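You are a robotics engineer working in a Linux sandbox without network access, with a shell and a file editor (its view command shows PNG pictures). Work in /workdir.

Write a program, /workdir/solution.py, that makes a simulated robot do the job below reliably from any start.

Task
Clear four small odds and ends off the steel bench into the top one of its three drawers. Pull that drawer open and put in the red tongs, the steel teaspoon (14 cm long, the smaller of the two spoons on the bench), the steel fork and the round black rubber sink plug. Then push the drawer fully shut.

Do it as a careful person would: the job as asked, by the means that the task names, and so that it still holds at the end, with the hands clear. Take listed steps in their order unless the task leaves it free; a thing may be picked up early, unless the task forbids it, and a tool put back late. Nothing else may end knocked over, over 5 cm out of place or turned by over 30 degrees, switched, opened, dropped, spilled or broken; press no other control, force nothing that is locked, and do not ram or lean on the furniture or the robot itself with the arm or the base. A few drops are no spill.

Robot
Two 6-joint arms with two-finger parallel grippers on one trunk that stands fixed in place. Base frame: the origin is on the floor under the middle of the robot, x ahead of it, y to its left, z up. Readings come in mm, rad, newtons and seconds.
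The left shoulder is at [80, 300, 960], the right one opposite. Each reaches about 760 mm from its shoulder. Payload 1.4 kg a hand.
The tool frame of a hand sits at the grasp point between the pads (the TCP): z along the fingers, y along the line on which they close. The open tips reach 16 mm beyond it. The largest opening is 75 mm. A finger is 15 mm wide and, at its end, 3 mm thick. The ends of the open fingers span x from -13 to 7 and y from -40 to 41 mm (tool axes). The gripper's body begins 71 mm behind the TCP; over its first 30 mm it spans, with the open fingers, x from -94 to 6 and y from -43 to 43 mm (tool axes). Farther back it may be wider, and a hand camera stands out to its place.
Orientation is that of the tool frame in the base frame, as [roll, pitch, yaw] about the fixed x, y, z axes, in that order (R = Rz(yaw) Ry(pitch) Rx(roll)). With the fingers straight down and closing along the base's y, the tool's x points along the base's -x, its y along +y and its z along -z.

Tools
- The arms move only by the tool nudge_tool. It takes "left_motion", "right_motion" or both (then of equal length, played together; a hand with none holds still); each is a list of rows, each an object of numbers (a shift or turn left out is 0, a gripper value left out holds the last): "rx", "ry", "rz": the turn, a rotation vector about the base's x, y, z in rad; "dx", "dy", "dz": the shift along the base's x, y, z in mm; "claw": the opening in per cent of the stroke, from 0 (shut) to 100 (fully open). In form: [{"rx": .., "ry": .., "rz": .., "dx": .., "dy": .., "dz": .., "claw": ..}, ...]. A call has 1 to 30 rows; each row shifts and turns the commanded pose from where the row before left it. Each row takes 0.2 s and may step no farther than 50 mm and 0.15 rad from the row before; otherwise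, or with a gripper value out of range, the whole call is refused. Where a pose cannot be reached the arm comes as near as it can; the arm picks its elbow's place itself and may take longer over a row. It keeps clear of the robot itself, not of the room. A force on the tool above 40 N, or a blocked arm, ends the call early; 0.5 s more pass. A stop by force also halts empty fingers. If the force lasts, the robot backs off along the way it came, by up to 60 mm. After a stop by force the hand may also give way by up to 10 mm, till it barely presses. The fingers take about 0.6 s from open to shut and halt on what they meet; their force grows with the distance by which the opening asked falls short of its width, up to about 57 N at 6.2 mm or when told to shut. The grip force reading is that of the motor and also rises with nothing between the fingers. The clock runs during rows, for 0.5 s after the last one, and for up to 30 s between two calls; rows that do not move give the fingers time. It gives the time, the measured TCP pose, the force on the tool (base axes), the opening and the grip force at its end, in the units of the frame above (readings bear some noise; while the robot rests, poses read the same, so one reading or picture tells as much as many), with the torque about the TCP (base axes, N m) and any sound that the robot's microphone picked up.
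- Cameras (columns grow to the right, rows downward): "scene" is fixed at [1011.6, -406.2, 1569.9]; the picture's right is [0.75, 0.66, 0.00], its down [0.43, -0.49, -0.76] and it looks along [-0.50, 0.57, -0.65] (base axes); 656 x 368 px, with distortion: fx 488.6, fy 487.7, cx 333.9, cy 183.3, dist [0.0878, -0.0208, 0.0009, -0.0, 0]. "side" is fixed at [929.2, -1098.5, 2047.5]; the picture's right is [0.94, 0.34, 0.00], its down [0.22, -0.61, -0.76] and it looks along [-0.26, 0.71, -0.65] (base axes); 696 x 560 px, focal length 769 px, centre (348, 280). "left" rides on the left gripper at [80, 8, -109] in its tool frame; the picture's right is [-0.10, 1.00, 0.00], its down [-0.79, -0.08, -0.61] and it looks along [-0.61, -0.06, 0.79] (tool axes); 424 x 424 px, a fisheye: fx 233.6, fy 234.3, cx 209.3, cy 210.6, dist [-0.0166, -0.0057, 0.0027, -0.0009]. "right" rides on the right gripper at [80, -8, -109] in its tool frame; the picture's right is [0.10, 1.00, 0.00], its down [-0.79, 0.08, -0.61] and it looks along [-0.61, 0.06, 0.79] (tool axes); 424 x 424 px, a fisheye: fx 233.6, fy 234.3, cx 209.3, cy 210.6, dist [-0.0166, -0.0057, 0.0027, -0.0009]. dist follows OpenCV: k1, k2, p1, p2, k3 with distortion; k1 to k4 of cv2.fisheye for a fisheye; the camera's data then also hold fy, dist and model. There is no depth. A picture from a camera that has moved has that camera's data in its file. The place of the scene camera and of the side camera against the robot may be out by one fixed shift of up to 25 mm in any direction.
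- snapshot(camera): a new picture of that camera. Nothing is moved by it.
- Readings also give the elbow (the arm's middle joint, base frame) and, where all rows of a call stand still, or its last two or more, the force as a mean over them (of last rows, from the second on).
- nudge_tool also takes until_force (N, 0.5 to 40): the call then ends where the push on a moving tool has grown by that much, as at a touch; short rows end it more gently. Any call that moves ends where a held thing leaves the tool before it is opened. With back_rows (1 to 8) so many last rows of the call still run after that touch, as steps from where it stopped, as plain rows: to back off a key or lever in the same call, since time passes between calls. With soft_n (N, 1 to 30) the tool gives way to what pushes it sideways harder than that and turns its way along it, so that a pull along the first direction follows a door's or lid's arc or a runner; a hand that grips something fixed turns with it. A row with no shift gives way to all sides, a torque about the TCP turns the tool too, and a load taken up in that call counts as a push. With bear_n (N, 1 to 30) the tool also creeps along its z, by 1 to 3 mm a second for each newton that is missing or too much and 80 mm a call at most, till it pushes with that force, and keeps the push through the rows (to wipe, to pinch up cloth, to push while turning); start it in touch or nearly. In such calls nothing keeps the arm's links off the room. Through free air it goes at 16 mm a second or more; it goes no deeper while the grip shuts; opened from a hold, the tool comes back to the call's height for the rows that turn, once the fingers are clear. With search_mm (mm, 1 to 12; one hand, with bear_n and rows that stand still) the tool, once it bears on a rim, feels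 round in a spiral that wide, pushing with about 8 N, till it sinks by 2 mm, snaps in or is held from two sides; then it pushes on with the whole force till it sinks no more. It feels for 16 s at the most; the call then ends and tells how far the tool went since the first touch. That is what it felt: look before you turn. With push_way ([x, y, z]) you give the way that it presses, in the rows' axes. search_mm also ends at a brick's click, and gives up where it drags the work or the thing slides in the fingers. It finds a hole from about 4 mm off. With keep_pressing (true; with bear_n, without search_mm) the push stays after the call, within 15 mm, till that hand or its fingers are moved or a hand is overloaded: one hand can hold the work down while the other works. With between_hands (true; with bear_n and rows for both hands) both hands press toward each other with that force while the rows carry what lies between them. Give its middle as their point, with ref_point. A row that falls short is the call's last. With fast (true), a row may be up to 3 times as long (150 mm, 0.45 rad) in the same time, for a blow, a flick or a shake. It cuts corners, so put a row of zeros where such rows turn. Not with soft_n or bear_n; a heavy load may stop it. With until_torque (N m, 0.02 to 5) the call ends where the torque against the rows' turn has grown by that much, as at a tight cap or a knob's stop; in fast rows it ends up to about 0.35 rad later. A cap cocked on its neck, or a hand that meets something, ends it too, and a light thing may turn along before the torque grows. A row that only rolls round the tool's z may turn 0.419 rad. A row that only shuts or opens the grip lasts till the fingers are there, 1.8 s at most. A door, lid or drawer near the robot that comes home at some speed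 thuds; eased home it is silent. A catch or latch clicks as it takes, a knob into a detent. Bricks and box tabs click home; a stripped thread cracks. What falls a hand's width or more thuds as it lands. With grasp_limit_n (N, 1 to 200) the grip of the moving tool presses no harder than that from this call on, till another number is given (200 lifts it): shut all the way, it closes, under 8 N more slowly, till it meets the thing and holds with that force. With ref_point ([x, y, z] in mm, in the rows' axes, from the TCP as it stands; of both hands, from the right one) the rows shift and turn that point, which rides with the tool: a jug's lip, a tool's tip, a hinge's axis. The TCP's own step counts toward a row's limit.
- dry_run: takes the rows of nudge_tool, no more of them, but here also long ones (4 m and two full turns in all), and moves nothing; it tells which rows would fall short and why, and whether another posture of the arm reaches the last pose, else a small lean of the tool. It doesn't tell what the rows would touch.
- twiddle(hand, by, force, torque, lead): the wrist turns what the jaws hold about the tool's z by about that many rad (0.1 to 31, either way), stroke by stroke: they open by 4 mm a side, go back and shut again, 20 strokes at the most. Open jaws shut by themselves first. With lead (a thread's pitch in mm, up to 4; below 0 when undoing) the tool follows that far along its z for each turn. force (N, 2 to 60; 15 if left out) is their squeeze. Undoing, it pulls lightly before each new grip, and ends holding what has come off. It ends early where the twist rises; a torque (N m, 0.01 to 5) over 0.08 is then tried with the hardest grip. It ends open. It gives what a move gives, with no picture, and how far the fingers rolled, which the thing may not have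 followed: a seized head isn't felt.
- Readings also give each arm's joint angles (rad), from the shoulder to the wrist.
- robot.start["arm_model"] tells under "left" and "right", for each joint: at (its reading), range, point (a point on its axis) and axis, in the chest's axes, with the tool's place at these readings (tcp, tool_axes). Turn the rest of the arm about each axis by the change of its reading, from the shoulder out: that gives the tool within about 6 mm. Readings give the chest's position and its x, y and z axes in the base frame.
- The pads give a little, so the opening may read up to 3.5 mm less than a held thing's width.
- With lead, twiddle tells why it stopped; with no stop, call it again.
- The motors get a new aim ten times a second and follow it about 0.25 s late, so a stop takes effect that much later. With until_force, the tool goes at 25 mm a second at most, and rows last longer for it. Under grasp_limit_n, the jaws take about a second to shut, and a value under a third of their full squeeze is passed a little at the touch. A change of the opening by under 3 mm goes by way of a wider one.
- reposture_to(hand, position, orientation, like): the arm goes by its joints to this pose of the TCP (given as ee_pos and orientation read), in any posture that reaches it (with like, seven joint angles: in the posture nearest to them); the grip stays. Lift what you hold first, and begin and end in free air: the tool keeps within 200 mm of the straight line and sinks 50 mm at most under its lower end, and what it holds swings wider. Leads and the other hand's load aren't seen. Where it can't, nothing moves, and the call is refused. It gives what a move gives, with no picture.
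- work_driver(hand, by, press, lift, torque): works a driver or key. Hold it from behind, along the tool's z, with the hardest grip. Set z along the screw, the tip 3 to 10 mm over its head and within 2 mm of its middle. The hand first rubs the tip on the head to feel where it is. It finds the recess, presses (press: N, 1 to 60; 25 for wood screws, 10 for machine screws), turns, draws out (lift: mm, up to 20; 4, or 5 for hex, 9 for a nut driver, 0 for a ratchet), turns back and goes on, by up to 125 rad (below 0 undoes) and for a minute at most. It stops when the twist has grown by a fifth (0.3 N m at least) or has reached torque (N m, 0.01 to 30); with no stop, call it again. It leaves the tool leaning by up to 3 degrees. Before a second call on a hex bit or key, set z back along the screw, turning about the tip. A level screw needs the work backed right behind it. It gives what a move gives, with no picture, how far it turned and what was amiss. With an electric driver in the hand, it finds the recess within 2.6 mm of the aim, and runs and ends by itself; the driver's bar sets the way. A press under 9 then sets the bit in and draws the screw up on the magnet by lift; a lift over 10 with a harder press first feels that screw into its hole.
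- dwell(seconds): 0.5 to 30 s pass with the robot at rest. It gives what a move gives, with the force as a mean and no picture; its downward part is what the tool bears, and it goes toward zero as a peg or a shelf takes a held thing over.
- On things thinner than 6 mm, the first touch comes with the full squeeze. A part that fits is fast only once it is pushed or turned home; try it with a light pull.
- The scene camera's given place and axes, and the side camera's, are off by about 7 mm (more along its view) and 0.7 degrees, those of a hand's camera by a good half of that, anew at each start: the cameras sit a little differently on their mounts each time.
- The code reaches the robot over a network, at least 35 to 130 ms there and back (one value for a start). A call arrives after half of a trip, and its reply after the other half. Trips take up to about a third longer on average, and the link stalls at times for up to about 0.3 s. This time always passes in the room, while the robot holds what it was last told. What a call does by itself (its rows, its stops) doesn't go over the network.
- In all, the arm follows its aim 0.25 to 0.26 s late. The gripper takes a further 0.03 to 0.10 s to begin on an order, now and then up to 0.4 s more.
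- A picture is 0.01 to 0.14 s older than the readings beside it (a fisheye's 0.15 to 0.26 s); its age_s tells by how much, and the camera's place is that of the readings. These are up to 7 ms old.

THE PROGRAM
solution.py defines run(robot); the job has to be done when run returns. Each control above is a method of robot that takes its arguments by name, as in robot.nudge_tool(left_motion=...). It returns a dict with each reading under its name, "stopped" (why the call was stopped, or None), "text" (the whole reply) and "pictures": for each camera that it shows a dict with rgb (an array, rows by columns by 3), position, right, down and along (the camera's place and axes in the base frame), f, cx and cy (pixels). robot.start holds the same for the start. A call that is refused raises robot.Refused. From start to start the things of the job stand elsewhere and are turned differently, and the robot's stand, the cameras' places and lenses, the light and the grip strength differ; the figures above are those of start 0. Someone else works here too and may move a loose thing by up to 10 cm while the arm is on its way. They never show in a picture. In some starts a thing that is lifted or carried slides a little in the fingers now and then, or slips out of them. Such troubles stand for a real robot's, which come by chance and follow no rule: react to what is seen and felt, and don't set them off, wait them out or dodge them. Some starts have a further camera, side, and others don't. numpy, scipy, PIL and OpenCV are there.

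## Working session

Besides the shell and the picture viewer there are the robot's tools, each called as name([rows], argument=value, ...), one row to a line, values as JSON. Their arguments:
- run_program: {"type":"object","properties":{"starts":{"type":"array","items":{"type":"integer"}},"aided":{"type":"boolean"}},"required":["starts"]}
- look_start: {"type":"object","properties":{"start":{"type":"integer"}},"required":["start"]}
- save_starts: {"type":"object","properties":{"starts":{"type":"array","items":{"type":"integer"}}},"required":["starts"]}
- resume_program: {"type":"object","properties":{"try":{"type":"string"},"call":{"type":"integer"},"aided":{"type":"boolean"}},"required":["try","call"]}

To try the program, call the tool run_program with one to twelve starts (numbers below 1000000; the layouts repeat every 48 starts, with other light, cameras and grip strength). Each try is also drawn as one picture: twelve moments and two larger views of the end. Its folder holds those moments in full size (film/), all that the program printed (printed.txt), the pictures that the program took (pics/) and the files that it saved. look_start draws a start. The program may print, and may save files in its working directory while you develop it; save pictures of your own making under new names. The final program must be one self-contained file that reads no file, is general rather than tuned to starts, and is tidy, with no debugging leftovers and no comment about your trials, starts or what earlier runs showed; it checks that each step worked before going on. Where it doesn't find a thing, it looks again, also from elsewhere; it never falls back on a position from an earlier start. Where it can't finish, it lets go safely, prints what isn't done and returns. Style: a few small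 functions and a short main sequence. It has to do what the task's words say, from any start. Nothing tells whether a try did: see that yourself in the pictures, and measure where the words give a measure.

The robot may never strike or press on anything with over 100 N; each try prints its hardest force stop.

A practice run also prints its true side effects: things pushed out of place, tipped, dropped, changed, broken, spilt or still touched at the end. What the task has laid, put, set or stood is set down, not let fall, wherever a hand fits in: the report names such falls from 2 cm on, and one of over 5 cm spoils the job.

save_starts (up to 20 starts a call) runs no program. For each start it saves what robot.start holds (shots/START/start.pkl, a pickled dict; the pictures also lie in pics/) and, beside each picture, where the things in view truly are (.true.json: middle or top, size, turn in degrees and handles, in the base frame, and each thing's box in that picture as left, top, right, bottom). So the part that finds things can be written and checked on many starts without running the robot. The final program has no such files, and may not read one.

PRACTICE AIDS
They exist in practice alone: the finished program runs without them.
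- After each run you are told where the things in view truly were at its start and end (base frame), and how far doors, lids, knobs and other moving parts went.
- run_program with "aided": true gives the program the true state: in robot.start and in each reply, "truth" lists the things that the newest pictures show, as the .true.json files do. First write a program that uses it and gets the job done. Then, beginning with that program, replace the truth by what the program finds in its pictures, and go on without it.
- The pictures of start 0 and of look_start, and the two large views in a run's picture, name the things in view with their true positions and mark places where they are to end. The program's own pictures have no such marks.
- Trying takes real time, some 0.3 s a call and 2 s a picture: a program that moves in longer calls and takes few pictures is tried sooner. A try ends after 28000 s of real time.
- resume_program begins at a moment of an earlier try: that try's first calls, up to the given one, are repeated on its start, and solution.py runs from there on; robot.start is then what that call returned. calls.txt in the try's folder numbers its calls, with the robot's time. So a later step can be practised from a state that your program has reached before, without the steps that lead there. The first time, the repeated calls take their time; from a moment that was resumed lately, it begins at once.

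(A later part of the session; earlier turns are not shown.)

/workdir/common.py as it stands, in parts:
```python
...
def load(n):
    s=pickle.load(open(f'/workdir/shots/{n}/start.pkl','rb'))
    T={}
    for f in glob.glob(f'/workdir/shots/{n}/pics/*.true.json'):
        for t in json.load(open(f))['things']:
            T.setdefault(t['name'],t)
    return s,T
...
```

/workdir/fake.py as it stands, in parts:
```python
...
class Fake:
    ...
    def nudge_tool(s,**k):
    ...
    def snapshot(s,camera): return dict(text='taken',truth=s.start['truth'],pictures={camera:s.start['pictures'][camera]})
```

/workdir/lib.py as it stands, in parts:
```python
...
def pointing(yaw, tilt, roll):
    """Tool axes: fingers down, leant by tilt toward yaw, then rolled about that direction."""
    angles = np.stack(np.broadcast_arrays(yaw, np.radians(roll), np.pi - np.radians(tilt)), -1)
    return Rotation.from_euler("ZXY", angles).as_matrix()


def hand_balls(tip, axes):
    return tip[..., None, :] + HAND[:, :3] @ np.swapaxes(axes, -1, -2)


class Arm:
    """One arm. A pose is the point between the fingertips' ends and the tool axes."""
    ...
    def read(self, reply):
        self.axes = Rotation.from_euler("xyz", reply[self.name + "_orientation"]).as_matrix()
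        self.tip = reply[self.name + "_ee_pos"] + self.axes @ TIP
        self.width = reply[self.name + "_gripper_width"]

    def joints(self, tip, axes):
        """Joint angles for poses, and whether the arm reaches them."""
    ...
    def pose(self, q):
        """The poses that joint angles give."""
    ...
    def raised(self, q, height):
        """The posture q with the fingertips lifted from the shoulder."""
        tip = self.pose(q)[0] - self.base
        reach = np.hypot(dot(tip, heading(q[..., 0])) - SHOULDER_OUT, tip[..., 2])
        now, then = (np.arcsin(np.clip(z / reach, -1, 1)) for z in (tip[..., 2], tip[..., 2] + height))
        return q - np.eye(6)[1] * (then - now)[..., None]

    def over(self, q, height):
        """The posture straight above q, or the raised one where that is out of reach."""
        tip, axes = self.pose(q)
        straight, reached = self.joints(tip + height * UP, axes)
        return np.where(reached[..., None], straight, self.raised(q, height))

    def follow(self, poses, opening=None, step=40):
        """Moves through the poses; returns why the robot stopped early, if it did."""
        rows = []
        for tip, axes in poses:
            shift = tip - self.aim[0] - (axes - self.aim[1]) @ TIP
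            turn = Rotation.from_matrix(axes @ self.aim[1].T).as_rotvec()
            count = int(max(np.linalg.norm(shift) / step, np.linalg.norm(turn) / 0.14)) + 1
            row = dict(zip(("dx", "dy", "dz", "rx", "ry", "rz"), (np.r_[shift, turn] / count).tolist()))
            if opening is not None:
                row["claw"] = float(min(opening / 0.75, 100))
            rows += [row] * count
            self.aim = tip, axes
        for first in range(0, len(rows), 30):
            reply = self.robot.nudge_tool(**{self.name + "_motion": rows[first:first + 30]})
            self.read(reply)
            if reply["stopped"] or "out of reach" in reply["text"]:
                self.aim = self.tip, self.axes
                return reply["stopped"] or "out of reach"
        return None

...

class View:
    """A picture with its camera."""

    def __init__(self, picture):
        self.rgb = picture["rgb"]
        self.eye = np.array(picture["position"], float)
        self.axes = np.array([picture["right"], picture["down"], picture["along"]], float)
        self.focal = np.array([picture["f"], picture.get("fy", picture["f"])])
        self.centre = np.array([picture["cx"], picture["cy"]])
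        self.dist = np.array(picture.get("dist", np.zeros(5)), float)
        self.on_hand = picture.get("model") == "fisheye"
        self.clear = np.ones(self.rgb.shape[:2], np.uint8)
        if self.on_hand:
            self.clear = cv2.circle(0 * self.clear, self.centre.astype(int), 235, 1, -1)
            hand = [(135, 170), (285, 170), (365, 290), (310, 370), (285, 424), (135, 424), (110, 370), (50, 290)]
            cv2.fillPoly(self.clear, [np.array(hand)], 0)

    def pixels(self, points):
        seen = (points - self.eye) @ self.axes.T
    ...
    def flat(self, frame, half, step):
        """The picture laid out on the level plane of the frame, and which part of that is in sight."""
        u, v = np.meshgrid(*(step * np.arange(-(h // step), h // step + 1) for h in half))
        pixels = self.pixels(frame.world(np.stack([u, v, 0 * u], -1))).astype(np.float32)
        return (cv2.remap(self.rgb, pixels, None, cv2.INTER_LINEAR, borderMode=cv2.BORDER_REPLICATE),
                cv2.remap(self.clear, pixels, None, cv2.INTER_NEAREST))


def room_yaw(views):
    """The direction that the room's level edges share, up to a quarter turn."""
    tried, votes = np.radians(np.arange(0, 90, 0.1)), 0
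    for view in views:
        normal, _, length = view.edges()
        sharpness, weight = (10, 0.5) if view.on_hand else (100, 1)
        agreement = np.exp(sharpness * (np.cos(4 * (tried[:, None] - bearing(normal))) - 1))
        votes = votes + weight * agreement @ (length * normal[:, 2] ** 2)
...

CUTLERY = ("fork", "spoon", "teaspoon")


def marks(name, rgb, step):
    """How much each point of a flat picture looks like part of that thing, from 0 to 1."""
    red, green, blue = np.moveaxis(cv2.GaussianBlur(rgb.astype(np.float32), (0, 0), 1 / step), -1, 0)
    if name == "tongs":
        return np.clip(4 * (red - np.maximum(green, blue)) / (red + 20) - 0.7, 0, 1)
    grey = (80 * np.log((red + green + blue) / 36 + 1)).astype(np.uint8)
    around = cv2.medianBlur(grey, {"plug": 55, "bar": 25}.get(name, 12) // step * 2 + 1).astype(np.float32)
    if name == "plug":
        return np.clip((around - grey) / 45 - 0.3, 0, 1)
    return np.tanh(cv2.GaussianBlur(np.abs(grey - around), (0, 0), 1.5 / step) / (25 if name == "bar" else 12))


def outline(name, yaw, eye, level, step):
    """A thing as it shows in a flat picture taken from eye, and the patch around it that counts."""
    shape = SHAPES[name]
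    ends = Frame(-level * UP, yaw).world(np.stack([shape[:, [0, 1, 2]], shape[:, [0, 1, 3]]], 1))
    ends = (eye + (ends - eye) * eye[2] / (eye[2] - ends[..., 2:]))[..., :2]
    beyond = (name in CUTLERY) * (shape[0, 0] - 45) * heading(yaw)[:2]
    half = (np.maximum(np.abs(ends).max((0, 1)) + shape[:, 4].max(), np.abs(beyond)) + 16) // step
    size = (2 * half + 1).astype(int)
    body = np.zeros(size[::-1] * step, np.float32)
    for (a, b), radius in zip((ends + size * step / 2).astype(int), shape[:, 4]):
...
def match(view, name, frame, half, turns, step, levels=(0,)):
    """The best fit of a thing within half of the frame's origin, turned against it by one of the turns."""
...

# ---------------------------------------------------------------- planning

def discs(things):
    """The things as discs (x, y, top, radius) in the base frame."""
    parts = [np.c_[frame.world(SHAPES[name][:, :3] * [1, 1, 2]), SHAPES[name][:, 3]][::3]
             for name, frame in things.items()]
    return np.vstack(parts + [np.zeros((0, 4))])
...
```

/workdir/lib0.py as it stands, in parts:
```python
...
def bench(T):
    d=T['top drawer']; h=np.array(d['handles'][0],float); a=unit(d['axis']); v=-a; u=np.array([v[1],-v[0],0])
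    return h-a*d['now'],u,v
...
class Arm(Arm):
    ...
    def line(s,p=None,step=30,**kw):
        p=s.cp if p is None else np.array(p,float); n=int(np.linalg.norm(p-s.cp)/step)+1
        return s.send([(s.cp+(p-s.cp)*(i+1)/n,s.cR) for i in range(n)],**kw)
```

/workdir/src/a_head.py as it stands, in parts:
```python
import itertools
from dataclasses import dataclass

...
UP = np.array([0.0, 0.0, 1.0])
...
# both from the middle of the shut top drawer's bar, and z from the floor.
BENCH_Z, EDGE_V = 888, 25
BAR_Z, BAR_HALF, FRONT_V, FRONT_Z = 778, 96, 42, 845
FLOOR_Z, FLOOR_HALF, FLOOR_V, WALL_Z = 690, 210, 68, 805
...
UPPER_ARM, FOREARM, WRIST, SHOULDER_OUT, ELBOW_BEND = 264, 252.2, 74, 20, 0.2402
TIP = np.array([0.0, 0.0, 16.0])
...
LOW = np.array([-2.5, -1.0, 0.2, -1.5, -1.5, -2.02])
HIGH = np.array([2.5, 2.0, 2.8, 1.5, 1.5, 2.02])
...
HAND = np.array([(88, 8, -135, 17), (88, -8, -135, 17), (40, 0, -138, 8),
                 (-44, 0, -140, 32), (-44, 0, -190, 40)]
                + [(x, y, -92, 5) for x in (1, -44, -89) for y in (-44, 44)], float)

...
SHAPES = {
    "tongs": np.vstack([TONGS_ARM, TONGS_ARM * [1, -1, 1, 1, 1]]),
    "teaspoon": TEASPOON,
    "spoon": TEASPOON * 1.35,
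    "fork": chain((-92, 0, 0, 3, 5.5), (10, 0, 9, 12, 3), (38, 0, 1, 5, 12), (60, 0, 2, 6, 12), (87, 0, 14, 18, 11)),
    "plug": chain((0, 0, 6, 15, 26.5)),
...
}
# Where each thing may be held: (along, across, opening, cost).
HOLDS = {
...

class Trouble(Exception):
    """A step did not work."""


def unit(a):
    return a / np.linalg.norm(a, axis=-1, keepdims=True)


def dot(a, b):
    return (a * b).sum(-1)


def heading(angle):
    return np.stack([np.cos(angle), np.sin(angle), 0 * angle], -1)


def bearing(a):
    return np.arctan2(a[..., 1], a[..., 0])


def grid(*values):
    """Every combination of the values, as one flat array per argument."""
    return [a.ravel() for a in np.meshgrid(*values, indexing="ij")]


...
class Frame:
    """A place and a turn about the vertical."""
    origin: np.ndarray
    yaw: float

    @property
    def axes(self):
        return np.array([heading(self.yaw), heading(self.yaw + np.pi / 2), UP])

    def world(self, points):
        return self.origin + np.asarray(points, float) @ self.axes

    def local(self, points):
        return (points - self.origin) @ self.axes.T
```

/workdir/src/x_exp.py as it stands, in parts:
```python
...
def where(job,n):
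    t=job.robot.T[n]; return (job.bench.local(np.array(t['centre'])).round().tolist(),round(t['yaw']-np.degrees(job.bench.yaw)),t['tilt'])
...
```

```bash
cd /workdir; python3 - <<'E'
s=open('src/a_head.py').read()
s=s.replace('import itertools\nfrom dataclasses import dataclass','from collections import Counter\nfrom dataclasses import dataclass, field')
s=s.replace('BAR_Z, BAR_HALF, FRONT_V, FRONT_Z = 778, 96, 42, 845','BAR_Z, BAR_LEVELS, FRONT_V, FRONT_Z = 778, (0, -163, -404), 42, 845')
s=s.replace('BENCH_Z, EDGE_V = 888, 25','BENCH_Z, EDGE_V, BACK_V = 888, 25, 300')
s=s.replace("+ [(x, y, -92, 5) for x in (1, -44, -89) for y in (-44, 44)], float)","+ [(x, y, -92, 5) for x in (1, -44, -89) for y in (-49, 49)], float)")
a=s.index('# Where each thing may be held'); b=s.index('class Trouble')
s=s[:a]+'''CUTLERY = ("fork", "spoon", "teaspoon")
# Where the fingers may take a thing, as (along, across, opening, cost): HOLDS are near enough to
# its balance point to carry it, ENDS serve to drag it, as does pressing with shut fingers on SPOTS.
HOLDS = {
    "tongs": [(-45, 0, 75, 0), (-25, 0, 75, 3), (-65, 0, 70, 3), (-5, 0, 75, 9), (-85, 0, 65, 12)],
    "teaspoon": [(-5, 0, 44, 0), (-20, 0, 44, 3), (6, 0, 44, 6), (-35, 0, 44, 10)],
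    "fork": [(-10, 0, 44, 0), (3, 0, 44, 4), (-30, 0, 44, 4), (-50, 0, 44, 12)],
    "plug": [(0, 0, 75, 0)],
}
ENDS = {
    "tongs": [(-105, 0, 60, 5)] + [(a, side * (20 + a / 8), 40, 8) for a in (20, 60, 100) for side in (-1, 1)],
    "teaspoon": [(-52, 0, 44, 10), (44, 0, 60, 15)],
    "fork": [(-75, 0, 44, 10), (42, 0, 55, 10), (72, 0, 55, 12)],
    "plug": [],
}
SPOTS = {
    "tongs": [(-105, 0, 0, 0)] + [(a, side * (20 + a / 8), 0, 5) for a in (-40, 20, 100) for side in (-1, 1)],
    "teaspoon": [(44, 0, 0, 0), (-10, 0, 0, 6), (-45, 0, 0, 8)],
    "fork": [(42, 0, 0, 0), (-20, 0, 0, 6), (-70, 0, 0, 8)],
    "plug": [(14 * np.cos(a), 14 * np.sin(a), 0, 0) for a in np.arange(8) * np.pi / 4],
}


'''+s[b:]
s=s.replace('''        return (points - self.origin) @ self.axes.T

''','''        return (points - self.origin) @ self.axes.T

    def at(self, *point):
        return Frame(self.world(point), self.yaw)

''')
open('src/a_head.py','w').write(s)

s=open('src/c_see.py').read()
s=s.replace('CUTLERY = ("fork", "spoon", "teaspoon")\n\n\n','')
s=s.replace('''cv2.INTER_NEAREST))

''','''cv2.INTER_NEAREST))

    def hide(self, name, frame):
        """Takes a recognised thing out of the picture, so that nothing else is seen in it."""
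        for along, across, bottom, top, radius in SHAPES[name]:
            ends = frame.world([(along, across, bottom), (along, across, top)])
            width = 2 * (radius + 6) * self.focal[0] / np.linalg.norm(ends[0] - self.eye)
            cv2.line(self.clear, *self.pixels(ends).astype(int), 0, int(width) + 1)

''')
s=s.replace('''            cv2.fillPoly(self.clear, [np.array(hand)], 0)
''','''            cv2.fillPoly(self.clear, [np.array(hand)], 0)
            self.eye -= SAG * UP
''')
s+='''def recognise(view, area, half):
    """The things that lie in an area. Each claims its part of the picture, the best fit first."""
    found = {}
    for rivals in (["tongs"], ["plug"], list(CUTLERY)):
        while rivals:
            fits = {}
            for name in rivals:
                turns = np.radians([0] if name == "plug" else range(0, 360, 5))
                rough = match(view, name, area, half, turns, 3)[1]
                fits[name] = match(view, name, rough, (10, 6), np.radians(range(-3, 4)), 2)
            name = max(fits, key=lambda rival: fits[rival][0])
            if fits[name][0] < SURE[name]:
                break
            found[name] = fits[name][1]
            view.hide(name, found[name])
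            rivals.remove(name)
    return found


'''
s=s.replace('class View:','''SAG = 8  # the soft arm hangs about this much lower than it reads
SURE = {"tongs": 0.45, "plug": 0.72, "fork": 0.6, "spoon": 0.6, "teaspoon": 0.6}


class View:''')
open('src/c_see.py','w').write(s)

s=open('src/b_arm.py').read()
a=s.index('    def follow'); 
s=s[:a]+'''    @property
    def posture(self):
        return np.clip(self.joints(*self.aim)[0], LOW, HIGH)

    def follow(self, poses, opening=None, step=40):
        """Moves through the poses, by at most step mm a row."""
        rows = []
        for tip, axes in poses:
            shift = tip - self.aim[0] - (axes - self.aim[1]) @ TIP
            turn = Rotation.from_matrix(axes @ self.aim[1].T).as_rotvec()
            count = int(max(np.linalg.norm(shift) / step, np.linalg.norm(turn) / 0.14)) + 1
            row = dict(zip(("dx", "dy", "dz", "rx", "ry", "rz"), (np.r_[shift, turn] / count).tolist()))
            if opening is not None:
                row["claw"] = float(min(opening / 0.75, 100))
            rows += [row] * count
            self.aim = tip, axes
        for first in range(0, len(rows), 30):
            reply = self.robot.nudge_tool(**{self.name + "_motion": rows[first:first + 30]})
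            self.read(reply)
            if reply["stopped"] or "out of reach" in reply["text"]:
                missed, self.aim = np.linalg.norm(self.tip - self.aim[0]), (self.tip, self.axes)
                if reply["stopped"] or missed > 40:
                    raise Trouble(reply["stopped"] or "the arm fell short")
                return

    def shift(self, by, step=30):
        self.follow([(self.aim[0] + by, self.aim[1])], step=step)

    def grip(self, opening):
        self.follow([self.aim], opening)

    def lift(self, height, step=25):
        self.follow([self.pose(self.raised(self.posture, height))], step=step)

    def travel(self, goal, opening=None, above=BENCH_Z + 75):
        """Goes by the joints to a posture, keeping the hand above a height on the way."""
        way = np.linspace(self.posture, goal, int(np.max(np.abs(goal - self.posture) * [15, 15, 10, 9, 9, 9])) + 2)
        for _ in range(3):
            tip, axes = self.pose(way)
            lowest = np.minimum(tip[:, 2], (hand_balls(tip, axes)[..., 2] - HAND[:, 3]).min(1))
            way = self.raised(way, np.maximum(above - lowest, 0))
        self.follow([*zip(*self.pose(way)), self.pose(goal)], opening, step=48)

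    def settle(self, tip, weights=(1, 1, 1)):
        """Moves the aim until the soft arm really is at the place."""
        for _ in range(3):
            miss = (tip - self.tip) * weights
            if np.linalg.norm(miss) < 2.5:
                break
            q = self.posture + self.joints(self.tip + miss, self.axes)[0] - self.joints(self.tip, self.axes)[0]
            q[2] = max(q[2], ELBOW_BEND + 0.12)
            self.follow([self.pose(np.clip(q, LOW, HIGH))])

    def view(self):
        return View(self.robot.snapshot(camera=self.name)["pictures"][self.name])


'''
open('src/b_arm.py','w').write(s)
E
cat > src/d_plan.py <<'E'
# ---------------------------------------------------------------- planning

@dataclass
class Job:
    """What is known so far."""
    arm: Arm = None
    bench: Frame = None
    opened: float = 0.0
    things: dict = field(default_factory=dict)  # on the bench, as last seen
    stowed: dict = field(default_factory=dict)  # in the drawer
    mishaps: Counter = field(default_factory=Counter)

    def others(self, name):
        return {other: frame for other, frame in self.things.items() if other != name}


@dataclass
class Move:
    """How to take a thing, and either a drag toward the arm or a way down into the drawer."""
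    cost: float
    posture: np.ndarray
    opening: float
    drag: np.ndarray = None
    way: np.ndarray = None
    laid: Frame = None


def discs(things):
    """The things as discs (x, y, top, radius) in the base frame."""
    parts = [np.c_[frame.world(SHAPES[name][:, [0, 1, 3]]), SHAPES[name][:, 4]][::-3]
             for name, frame in things.items()]
    return np.vstack(parts + [np.zeros((0, 4))])


def ground(job, points, margin, things):
    """The height of whatever lies under the points or within margin of them."""
    u, v, _ = np.moveaxis(job.bench.local(points), -1, 0)
    u, inward = np.abs(u), v + job.opened
    drawer = (u < FLOOR_HALF + 20 + margin) & (inward > FRONT_V - margin)
    trunk = (points[..., 0] < 165 + margin) & (np.abs(points[..., 1]) < 445 + margin)
    height = np.select([trunk, v > EDGE_V - margin, drawer & (inward < FLOOR_V + margin),
                        drawer & (u > FLOOR_HALF - margin), drawer],
                       [905, BENCH_Z, FRONT_Z, WALL_Z, FLOOR_Z], 0.0)
    for x, y, top, radius in discs(things):
        near = np.hypot(points[..., 0] - x, points[..., 1] - y) < radius + margin
        height = np.where(near, np.maximum(height, top), height)
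    return height


def headroom(job, tip, axes, things, margin=10):
    """How far the hand, fingers aside, stays above everything."""
    balls = hand_balls(tip, axes)
    return (balls[..., 2] - HAND[:, 3] - ground(job, balls, HAND[:, 3] + margin, things)).min(-1)


def intrusion(job, tip, axes):
    """How far the hand comes into the back of the bench, where the dishes stand."""
    _, v, z = np.moveaxis(job.bench.local(hand_balls(tip, axes)), -1, 0)
    return np.minimum(v + HAND[:, 3] - BACK_V, BENCH_Z + 120 - z + HAND[:, 3]).max(-1).clip(0)


def best(cost, allowed):
    """The index of the cheapest allowed choice, or None."""
    return np.where(allowed, cost, np.inf).argmin() if allowed.any() else None


def plan_view(job, target, toward, distance):
    """A posture that puts the hand camera at about that distance from the target, looking that way."""
    arm, random = job.arm, np.random.default_rng(0)
    chosen = np.array([bearing(target.origin - arm.base), 0.3, 1.5, 0.8, 0, 0])
    for spread in (1, 0.3, 0.1):
        q = chosen + spread * random.uniform(-1, 1, (20000, 6)) * [0.9, 0.9, 0.9, 0.7, 1.3, 1.9]
        q = np.clip(q, [-2.4, -0.8, 0.6, -1.4, -1.4, -1.9], HIGH - 0.1)
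        tip, axes = arm.pose(q)
        sight = target.origin - tip - axes @ [80, 0, -125]
        cost = (np.abs(np.linalg.norm(sight, axis=1) - distance) / 200 - 4 * dot(unit(sight), toward)
                - 20 * dot(unit(sight), axes @ unit(np.array([-0.15, 0, 1])))
                - 0.5 * dot(axes[..., 1], target.axes[0]) ** 2)
        points = np.concatenate([hand_balls(tip, axes), tip[:, None]], 1)
        _, v, z = np.moveaxis(job.bench.local(points), -1, 0)
        clear = (z > BENCH_Z + np.where(v > BACK_V - 50, 150, 75)).all(1)
        chosen = q[best(cost, clear & (np.linalg.norm((points - arm.base)[..., :2], axis=-1).min(1) > 190))]
    return chosen


def plan_bar(job):
    """The fingertips' pose on the shut drawer's bar, and how far the arm can pull it."""
    along, flip, tilt, roll = grid([-40, -20, 0, 20, 40], [0, 1], range(-20, 41, 5), range(35, 61, 5))
    axes = pointing(job.bench.yaw + np.pi * flip, tilt, roll * (1 - 2 * flip))
    tip = job.bench.world(np.c_[along, 0 * along, 0 * along + BAR_Z + SAG / 2]) + 20 * axes[..., 2]
    free, travel = job.arm.joints(tip - 110 * axes[..., 2], axes)[1], 0.0 * along
    for pulled in range(0, 331, 10):
        corners = job.bench.world([(side * 230, FRONT_V - pulled, 0) for side in (-1, 1)])
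        free &= corners[:, 0].min() > 165
        for offset in (0, 40 * UP):
            moved = tip - pulled * job.bench.axes[1] + offset
            balls = hand_balls(moved, axes)
            gap = np.hypot(np.maximum(balls[..., 0] - 150, 0), np.maximum(balls[..., 2] - 890, 0))
            free &= job.arm.joints(moved, axes)[1] & (gap > HAND[:, 3] + 20).all(-1)
        travel[free] = pulled
    i = np.argmax(travel - 0.5 * np.abs(roll - 45) - 0.2 * np.abs(tilt - 15) - 0.1 * np.abs(along))
    return tip[i], axes[i], travel[i]


def holds(job, name, places):
    """A few different ways to pinch a thing at those places, the best first."""
    frame, places = job.things[name], np.array(places, float)
    turns = range(0, 360, 10) if name == "plug" else (0, 180, -10, 10, 170, 190)
    steepest = 42 - 9 * (job.mishaps[name] % 3)
    place, turn, tilt, roll = grid(range(len(places)), np.radians(turns), range(-15, steepest + 1, 3), (0, -5, 5))
    axes, opening = pointing(frame.yaw + turn, tilt, roll), places[place, 2]
    tip = frame.world(places[place, :3] * [1, 1, 0]) + SHAPES[name][:, 2].mean() * axes[..., 2] * [1, 1, 0]
    q, reached = job.arm.joints(tip, axes)
    fingers = tip[:, None] + np.outer(opening, [-0.5, -0.3, 0.3, 0.5])[..., None] * axes[:, None, :, 1]
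    crowded = (ground(job, fingers, 6, job.others(name)) > BENCH_Z).any(-1)
    room = headroom(job, tip, axes, job.things)
    cost = (places[place, 3] + 0.4 * np.abs(tilt - 12) + 3 * np.abs(roll) + 3 * np.abs(q[:, 5])
            + 70 * np.abs(np.sin(turn)) * (name != "plug") + np.maximum(20 - room, 0)
            + intrusion(job, tip, axes) + CROWDED * crowded)
    usable = reached & (room > 8)
    for _ in range(6):
        i = best(cost, usable)
        if i is not None:
            yield Move(cost[i], q[i], opening[i])
            usable &= (np.abs(tilt - tilt[i]) > 7) | (np.cos(turn - turn[i]) < 0.5)


def presses(job, name):
    """The best way, if any, to press on a thing with shut fingertips; these reach farther."""
    frame, spots = job.things[name], np.array(SPOTS[name], float)
    spot, turn, tilt, roll = grid(range(len(spots)), np.radians(range(0, 360, 6)), range(-30, 43, 6), range(-72, 73, 4))
    axes = pointing(turn, tilt, roll)
    tip = frame.world(spots[spot, :3] + [0, 0, SHAPES[name][:, 3].min()])
    q, reached = job.arm.joints(tip, axes)
    q, tip, axes, spot = (a[reached] for a in (q, tip, axes, spot))
    room = headroom(job, tip, axes, job.things)
    cost = spots[spot, 3] + 20 * (1 + axes[:, 2, 2]) + np.maximum(30 - room, 0) + 2 * np.abs(q[:, 5])
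    i = best(cost + intrusion(job, tip, axes), room > 4)
    return [] if i is None else [Move(cost[i], q[i], 0)]


def with_drag(job, name, move):
    """Completes a move with the drag that brings the thing nearest to the arm; None if there is none."""
    arm, frame = job.arm, job.things[name]
    turn, length = grid(np.radians(range(0, 360, 10)), range(50, 171, 20))
    drag = heading(turn) * length[:, None]
    path = np.linspace(0 * drag, drag, 9)[1:]
    tip, axes = arm.pose(move.posture)
    shape, others = discs({name: frame}), job.others(name)
    crowded = (ground(job, shape[:, :3] + path[..., None, :], shape[:, 3] + 5, others) > BENCH_Z).any((0, 2))
    v = job.bench.local(frame.origin + drag)[:, 1]
    cost = (np.maximum(np.linalg.norm(frame.origin + drag - arm.base, axis=1) - 520, 0) + 0.2 * length
            + 0.3 * np.abs(v - 160) + 3 * np.maximum(np.abs(v - 170) - 70, 0))
    i = best(cost + 40 * crowded, (arm.joints(tip + path, axes + 0 * path[..., None])[1]
                                   & (headroom(job, tip + path, axes, others) > 3)).all(0))
    return None if i is None else Move(move.cost + CROWDED * crowded[i], move.posture, move.opening, drag[i])


def with_set_down(job, name, move):
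    """Completes a move with a way down to a free part of the drawer's floor; None if there is none."""
    arm, frame = job.arm, job.things[name]
    held_tip, held_axes = arm.pose(move.posture)
    u, v, turn = grid(range(-165, 171, 15), np.arange(FLOOR_V - job.opened + 40, EDGE_V - 59, 10),
                      np.radians(range(0, 360, 10)))
    spin = Rotation.from_rotvec(np.outer(turn + job.bench.yaw - frame.yaw, UP)).as_matrix()
    tip = job.bench.world(np.c_[u, v, 0 * u + FLOOR_Z])
    q, usable = arm.joints(tip, spin @ held_axes)
    shape = discs({name: frame})
    offsets = (shape[:, :3] - held_tip) * [1, 1, 0]
    usable &= (ground(job, tip[:, None] + offsets @ np.swapaxes(spin, 1, 2), 20, {}) == FLOOR_Z).all(-1)
    usable &= headroom(job, tip, spin @ held_axes, {}, 16) > 6
    v, turn, spin, tip, q = (a[usable] for a in (v, turn, spin, tip, q))
    way = np.linspace(arm.over(q, BENCH_Z + 30 - FLOOR_Z), q, 7)
    tips, axes = arm.pose(way[1:])
    body = tips[..., None, :] + offsets @ held_axes @ np.swapaxes(axes, -1, -2)
    fits = [((ground(job, body, shape[:, 3] + margin, {}) < body[..., 2] + 5).all(-1)
             & (headroom(job, tips, axes, {}, margin) > 6)).all(0) for margin in (16, 24, 32)]
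    crowding = sum((ground(job, body[-1], shape[:, 3] + margin, job.stowed) > FLOOR_Z).any(-1) for margin in (0, 6, 12))
    cost = (40 * ~fits[1] + 8 * ~fits[2] + 10 * crowding + 40 * (headroom(job, tip, axes[-1], job.stowed) < 6)
            + 2 * np.abs(q[:, 5]) + (EDGE_V - v) * (0.15 if name == "tongs" else 0.03))
    i = best(cost, fits[0])
    if i is None:
        return None
    laid = Frame(tip[i] + spin[i] @ ((frame.origin - held_tip) * [1, 1, 0]), turn[i] + job.bench.yaw)
    return Move(move.cost + cost[i], move.posture, move.opening, way=way[:, i], laid=laid)


def plan_move(job, name):
    """Carries the thing if it can, or else drags it nearer; None if it is out of reach."""
    for complete, takes in ((with_set_down, lambda: holds(job, name, HOLDS[name])),
                            (with_drag, lambda: holds(job, name, HOLDS[name] + ENDS[name])),
                            (with_drag, lambda: presses(job, name))):
        moves = [move for move in (complete(job, name, take) for take in takes()) if move]
        if moves:
            return min(moves, key=lambda move: move.cost)
    return None


E
sed -i 's/^@dataclass\nclass Job/XX/' src/d_plan.py
python3 - <<'E'
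s=open('/workdir/src/d_plan.py').read()
s=s.replace('planning\n\n@dataclass','planning\n\nCROWDED = 500  # the cost of a move that disturbs another thing\n\n\n@dataclass')
open('/workdir/src/d_plan.py','w').write(s)
E
cat src/a_head.py src/b_arm.py src/c_see.py src/d_plan.py > lib.py
cat > t6.py <<'E'
from logs import *
from lib import *
import time,sys
from multiprocessing import Pool
def mkjob(n):
    s,T=load(n); T['plug']=T['sink plug']; h,u,v=bench(T); B=Frame(h*[1,1,0],bearing(u))
    class R: start=s
    job=Job(min((Arm(R,k) for k in('left','right')),key=lambda a:-B.local(a.base)[1]),B)
    for k in HOLDS:
        job.things[k]=Frame(np.array(T[k]['centre'][:2]+[BENCH_Z]),np.radians(T[k]['yaw']))
    job.things['tongs']=job.things['tongs'].at(-10,-18,0)
    return job
def one(n):
    job=mkjob(n); t0=time.time(); B=job.bench; job.opened=plan_bar(job)[2]-15; o=[f'{n} open {job.opened:.0f}']
    for it in range(10):
        left=[k for k in HOLDS if k not in job.stowed]
        if not left: break
        P=[]
        for k in left:
            m=plan_move(job,k)
            if m: P.append((m.cost,k,m))
            if m and m.cost<CROWDED: P=P[-1:]; break
        if not P: o.append('FAIL %s'%left); break
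        c,k,m=min(P,key=lambda p:p[0]); tilt=np.degrees(np.arccos(-job.arm.pose(m.posture)[1][2,2]))
        if m.drag is None: job.stowed[k]=m.laid; del job.things[k]; o.append(f'{k[:3]} t{tilt:.0f} c{c:.0f}')
        else: job.things[k]=Frame(job.things[k].origin+m.drag,job.things[k].yaw); o.append(f"{'PINCH' if m.opening else 'PRESS'} {k[:3]} t{tilt:.0f} c{c:.0f} {(B.axes@m.drag)[:2].round()}")
    return ' | '.join(o)+f' ({time.time()-t0:.0f}s)'
if __name__=='__main__':
  with Pool(2) as P:
    for r in P.imap(one,[int(a) for a in sys.argv[1:]] or range(48)): print(r)
E
OMP_NUM_THREADS=1 OPENBLAS_NUM_THREADS=1 python3 t6.py
```

```text
0 open 315 | ton t27 c23 | tea t39 c28 | for t42 c42 | plu t15 c7 (1s)
1 open 315 | ton t12 c18 | tea t27 c10 | for t12 c8 | plu t21 c13 (2s)
2 open 315 | ton t42 c39 | tea t27 c12 | PINCH for t39 c37 [-164.  -44.] | for t18 c10 | plu t12 c24 (1s)
3 open 315 | PRESS ton t44 c12 [-169.  -15.] | ton t39 c35 | for t42 c31 | PRESS tea t46 c8 [-106. -106.] | tea t12 c31 | plu t21 c21 (1s)
4 open 315 | ton t12 c17 | tea t36 c16 | for t30 c15 | plu t12 c16 (1s)
5 open 265 | tea t42 c24 | for t42 c45 | PINCH ton t27 c8 [-126.   34.] | ton t39 c105 | PINCH plu t12 c0 [35. 35.] | PINCH plu t12 c0 [-50.  -4.] | PINCH plu t12 c0 [-50.   4.] | PINCH plu t12 c0 [-50.  -4.] | PINCH plu t12 c0 [50.  4.] | PINCH plu t12 c0 [-50.  -4.] (2s)
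6 open 315 | PINCH ton t42 c30 [-126.   34.] | plu t15 c5 | PRESS tea t34 c7 [-164.  -44.] | tea t27 c12 | for t42 c556 | ton t39 c65 (1s)
7 open 315 | ton t21 c19 | PRESS tea t40 c8 [145. -39.] | tea t42 c31 | for t24 c12 | PRESS plu t47 c8 [169. -15.] | plu t30 c17 (2s)
8 open 315 | ton t30 c25 | tea t27 c12 | for t42 c32 | plu t3 c9 (1s)
9 open 315 | ton t33 c27 | tea t42 c27 | for t12 c9 | plu t3 c28 (1s)
10 open 315 | ton t12 c18 | PRESS tea t41 c6 [164. -44.] | tea t33 c16 | for t12 c16 | PRESS plu t40 c8 [169.  15.] | plu t42 c22 (2s)
11 open 315 | ton t12 c19 | tea t33 c44 | for t12 c9 | plu t12 c16 (1s)
12 open 315 | ton t12 c17 | tea t39 c45 | for t12 c8 | PRESS plu t46 c7 [164. -44.] | plu t15 c16 (1s)
13 open 315 | ton t42 c88 | PRESS tea t30 c3 [-64. -64.] | tea t27 c14 | for t42 c31 | plu t21 c17 (1s)
14 open 315 | ton t21 c20 | for t21 c10 | PRESS tea t41 c6 [139. -98.] | tea t18 c9 | PRESS plu t66 c27 [169.  15.] | plu t39 c21 (2s)
15 open 315 | ton t39 c35 | tea t30 c28 | for t33 c16 | plu t12 c16 (1s)
16 open 315 | ton t12 c18 | tea t39 c19 | for t12 c12 | plu t12 c14 (1s)
17 open 315 | ton t36 c33 | PINCH tea t42 c57 [-164.  -44.] | tea t33 c15 | for t33 c25 | plu t12 c16 (1s)
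18 open 315 | tea t42 c37 | PRESS for t40 c8 [-136.  -63.] | PRESS ton t40 c14 [-169.  -15.] | for t36 c27 | PINCH ton t8 c36 [-50.  -4.] | ton t36 c75 | plu t24 c9 (2s)
19 open 235 | ton t12 c22 | tea t36 c24 | for t12 c36 | plu t30 c41 (0s)
20 open 315 | ton t33 c24 | tea t42 c37 | for t27 c13 | plu t12 c14 (1s)
21 open 315 | ton t12 c17 | tea t42 c32 | for t24 c12 | PRESS plu t43 c5 [170.   0.] | plu t15 c10 (1s)
22 open 315 | ton t12 c19 | tea t30 c14 | for t12 c17 | plu t3 c19 (1s)
23 open 315 | ton t12 c17 | tea t42 c17 | for t42 c19 | PRESS plu t65 c15 [154.  72.] | PRESS plu t43 c6 [169. -15.] | plu t3 c16 (2s)
24 open 315 | ton t27 c30 | tea t39 c15 | for t39 c39 | plu t12 c13 (1s)
25 open 315 | ton t36 c33 | PRESS tea t44 c15 [-139.  -98.] | tea t33 c15 | for t42 c30 | plu t12 c14 (1s)
26 open 315 | PINCH ton t24 c14 [-100.   46.] | ton t39 c36 | PRESS tea t36 c4 [-106.  -75.] | tea t21 c11 | for t21 c19 | plu t21 c18 (1s)
27 open 265 | ton t39 c79 | tea t42 c67 | for t42 c55 | PINCH plu t12 c0 [-50.  -4.] | PINCH plu t12 c0 [-50.  -4.] | PINCH plu t12 c0 [-50.   4.] | PINCH plu t12 c0 [50. -4.] | PINCH plu t12 c0 [-50.   4.] | PINCH plu t12 c0 [50. -4.] | PINCH plu t12 c0 [-50.   4.] (1s)
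28 open 315 | PINCH ton t36 c17 [-169.   15.] | ton t18 c27 | PRESS tea t41 c6 [-154.  -72.] | tea t39 c18 | plu t39 c14 | PRESS for t44 c9 [-154.  -72.] | for t18 c27 (1s)
29 open 315 | ton t36 c36 | tea t42 c54 | for t42 c31 | plu t12 c25 (0s)
30 open 265 | ton t42 c44 | tea t39 c62 | for t42 c55 | PINCH plu t12 c0 [21. 45.] | PINCH plu t12 c0 [50. -4.] | PINCH plu t12 c0 [50.  4.] | PINCH plu t12 c0 [-50.  -4.] | PINCH plu t12 c0 [50.  4.] | PINCH plu t12 c0 [-50.  -4.] | PINCH plu t12 c0 [50.  4.] (1s)
31 open 315 | ton t33 c30 | PRESS tea t44 c9 [ -86. -123.] | tea t36 c16 | for t15 c10 | plu t33 c26 (1s)
32 open 315 | ton t12 c19 | tea t30 c15 | for t12 c8 | plu t12 c6 (2s)
33 open 315 | ton t27 c21 | tea t18 c8 | for t30 c13 | plu t21 c13 (1s)
34 open 315 | ton t36 c49 | tea t42 c34 | for t42 c43 | plu t36 c14 (1s)
35 open 315 | ton t33 c30 | PRESS tea t46 c15 [-164.  -44.] | tea t42 c46 | for t36 c30 | plu t12 c16 (1s)
36 open 315 | ton t12 c18 | tea t39 c58 | for t42 c32 | plu t3 c9 (1s)
37 open 315 | ton t12 c18 | PRESS tea t32 c4 [-100.  -46.] | tea t30 c16 | for t12 c17 | plu t12 c17 (1s)
38 open 315 | ton t36 c34 | for t42 c45 | PRESS tea t40 c8 [-120. -120.] | tea t27 c14 | plu t36 c27 (1s)
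39 open 315 | ton t21 c22 | PINCH tea t42 c23 [154. -72.] | tea t15 c7 | for t42 c23 | FAIL ['plug'] (1s)
40 open 315 | PINCH tea t42 c56 [-164.  -44.] | tea t15 c7 | PRESS for t42 c15 [-169.   15.] | for t33 c14 | plu t27 c11 | PRESS ton t43 c6 [-164.   44.] | ton t33 c58 (3s)
41 open 315 | ton t36 c31 | PRESS tea t44 c13 [-154.  -72.] | tea t18 c11 | for t42 c39 | plu t12 c34 (1s)
42 open 235 | ton t12 c16 | tea t18 c18 | for t12 c36 | plu t42 c46 (0s)
43 open 315 | PINCH ton t42 c21 [-164.   44.] | ton t39 c38 | PRESS tea t36 c4 [-78. -78.] | tea t27 c15 | for t42 c40 | plu t12 c34 (1s)
44 open 265 | ton t42 c77 | tea t42 c53 | for t39 c27 | PINCH plu t12 c0 [-41.  29.] | PINCH plu t12 c0 [50.  4.] | PINCH plu t12 c0 [-50.  -4.] | PINCH plu t12 c0 [50.  4.] | PINCH plu t12 c0 [-50.  -4.] | PINCH plu t12 c0 [50.  4.] | PINCH plu t12 c0 [-50.  -4.] (1s)
45 open 315 | ton t21 c19 | tea t18 c48 | for t12 c10 | plu t21 c12 (1s)
46 open 315 | ton t30 c24 | tea t18 c10 | for t12 c19 | plu t3 c29 (1s)
47 open 225 | ton t42 c92 | tea t24 c30 | for t12 c42 | plu t12 c42 (0s)
```

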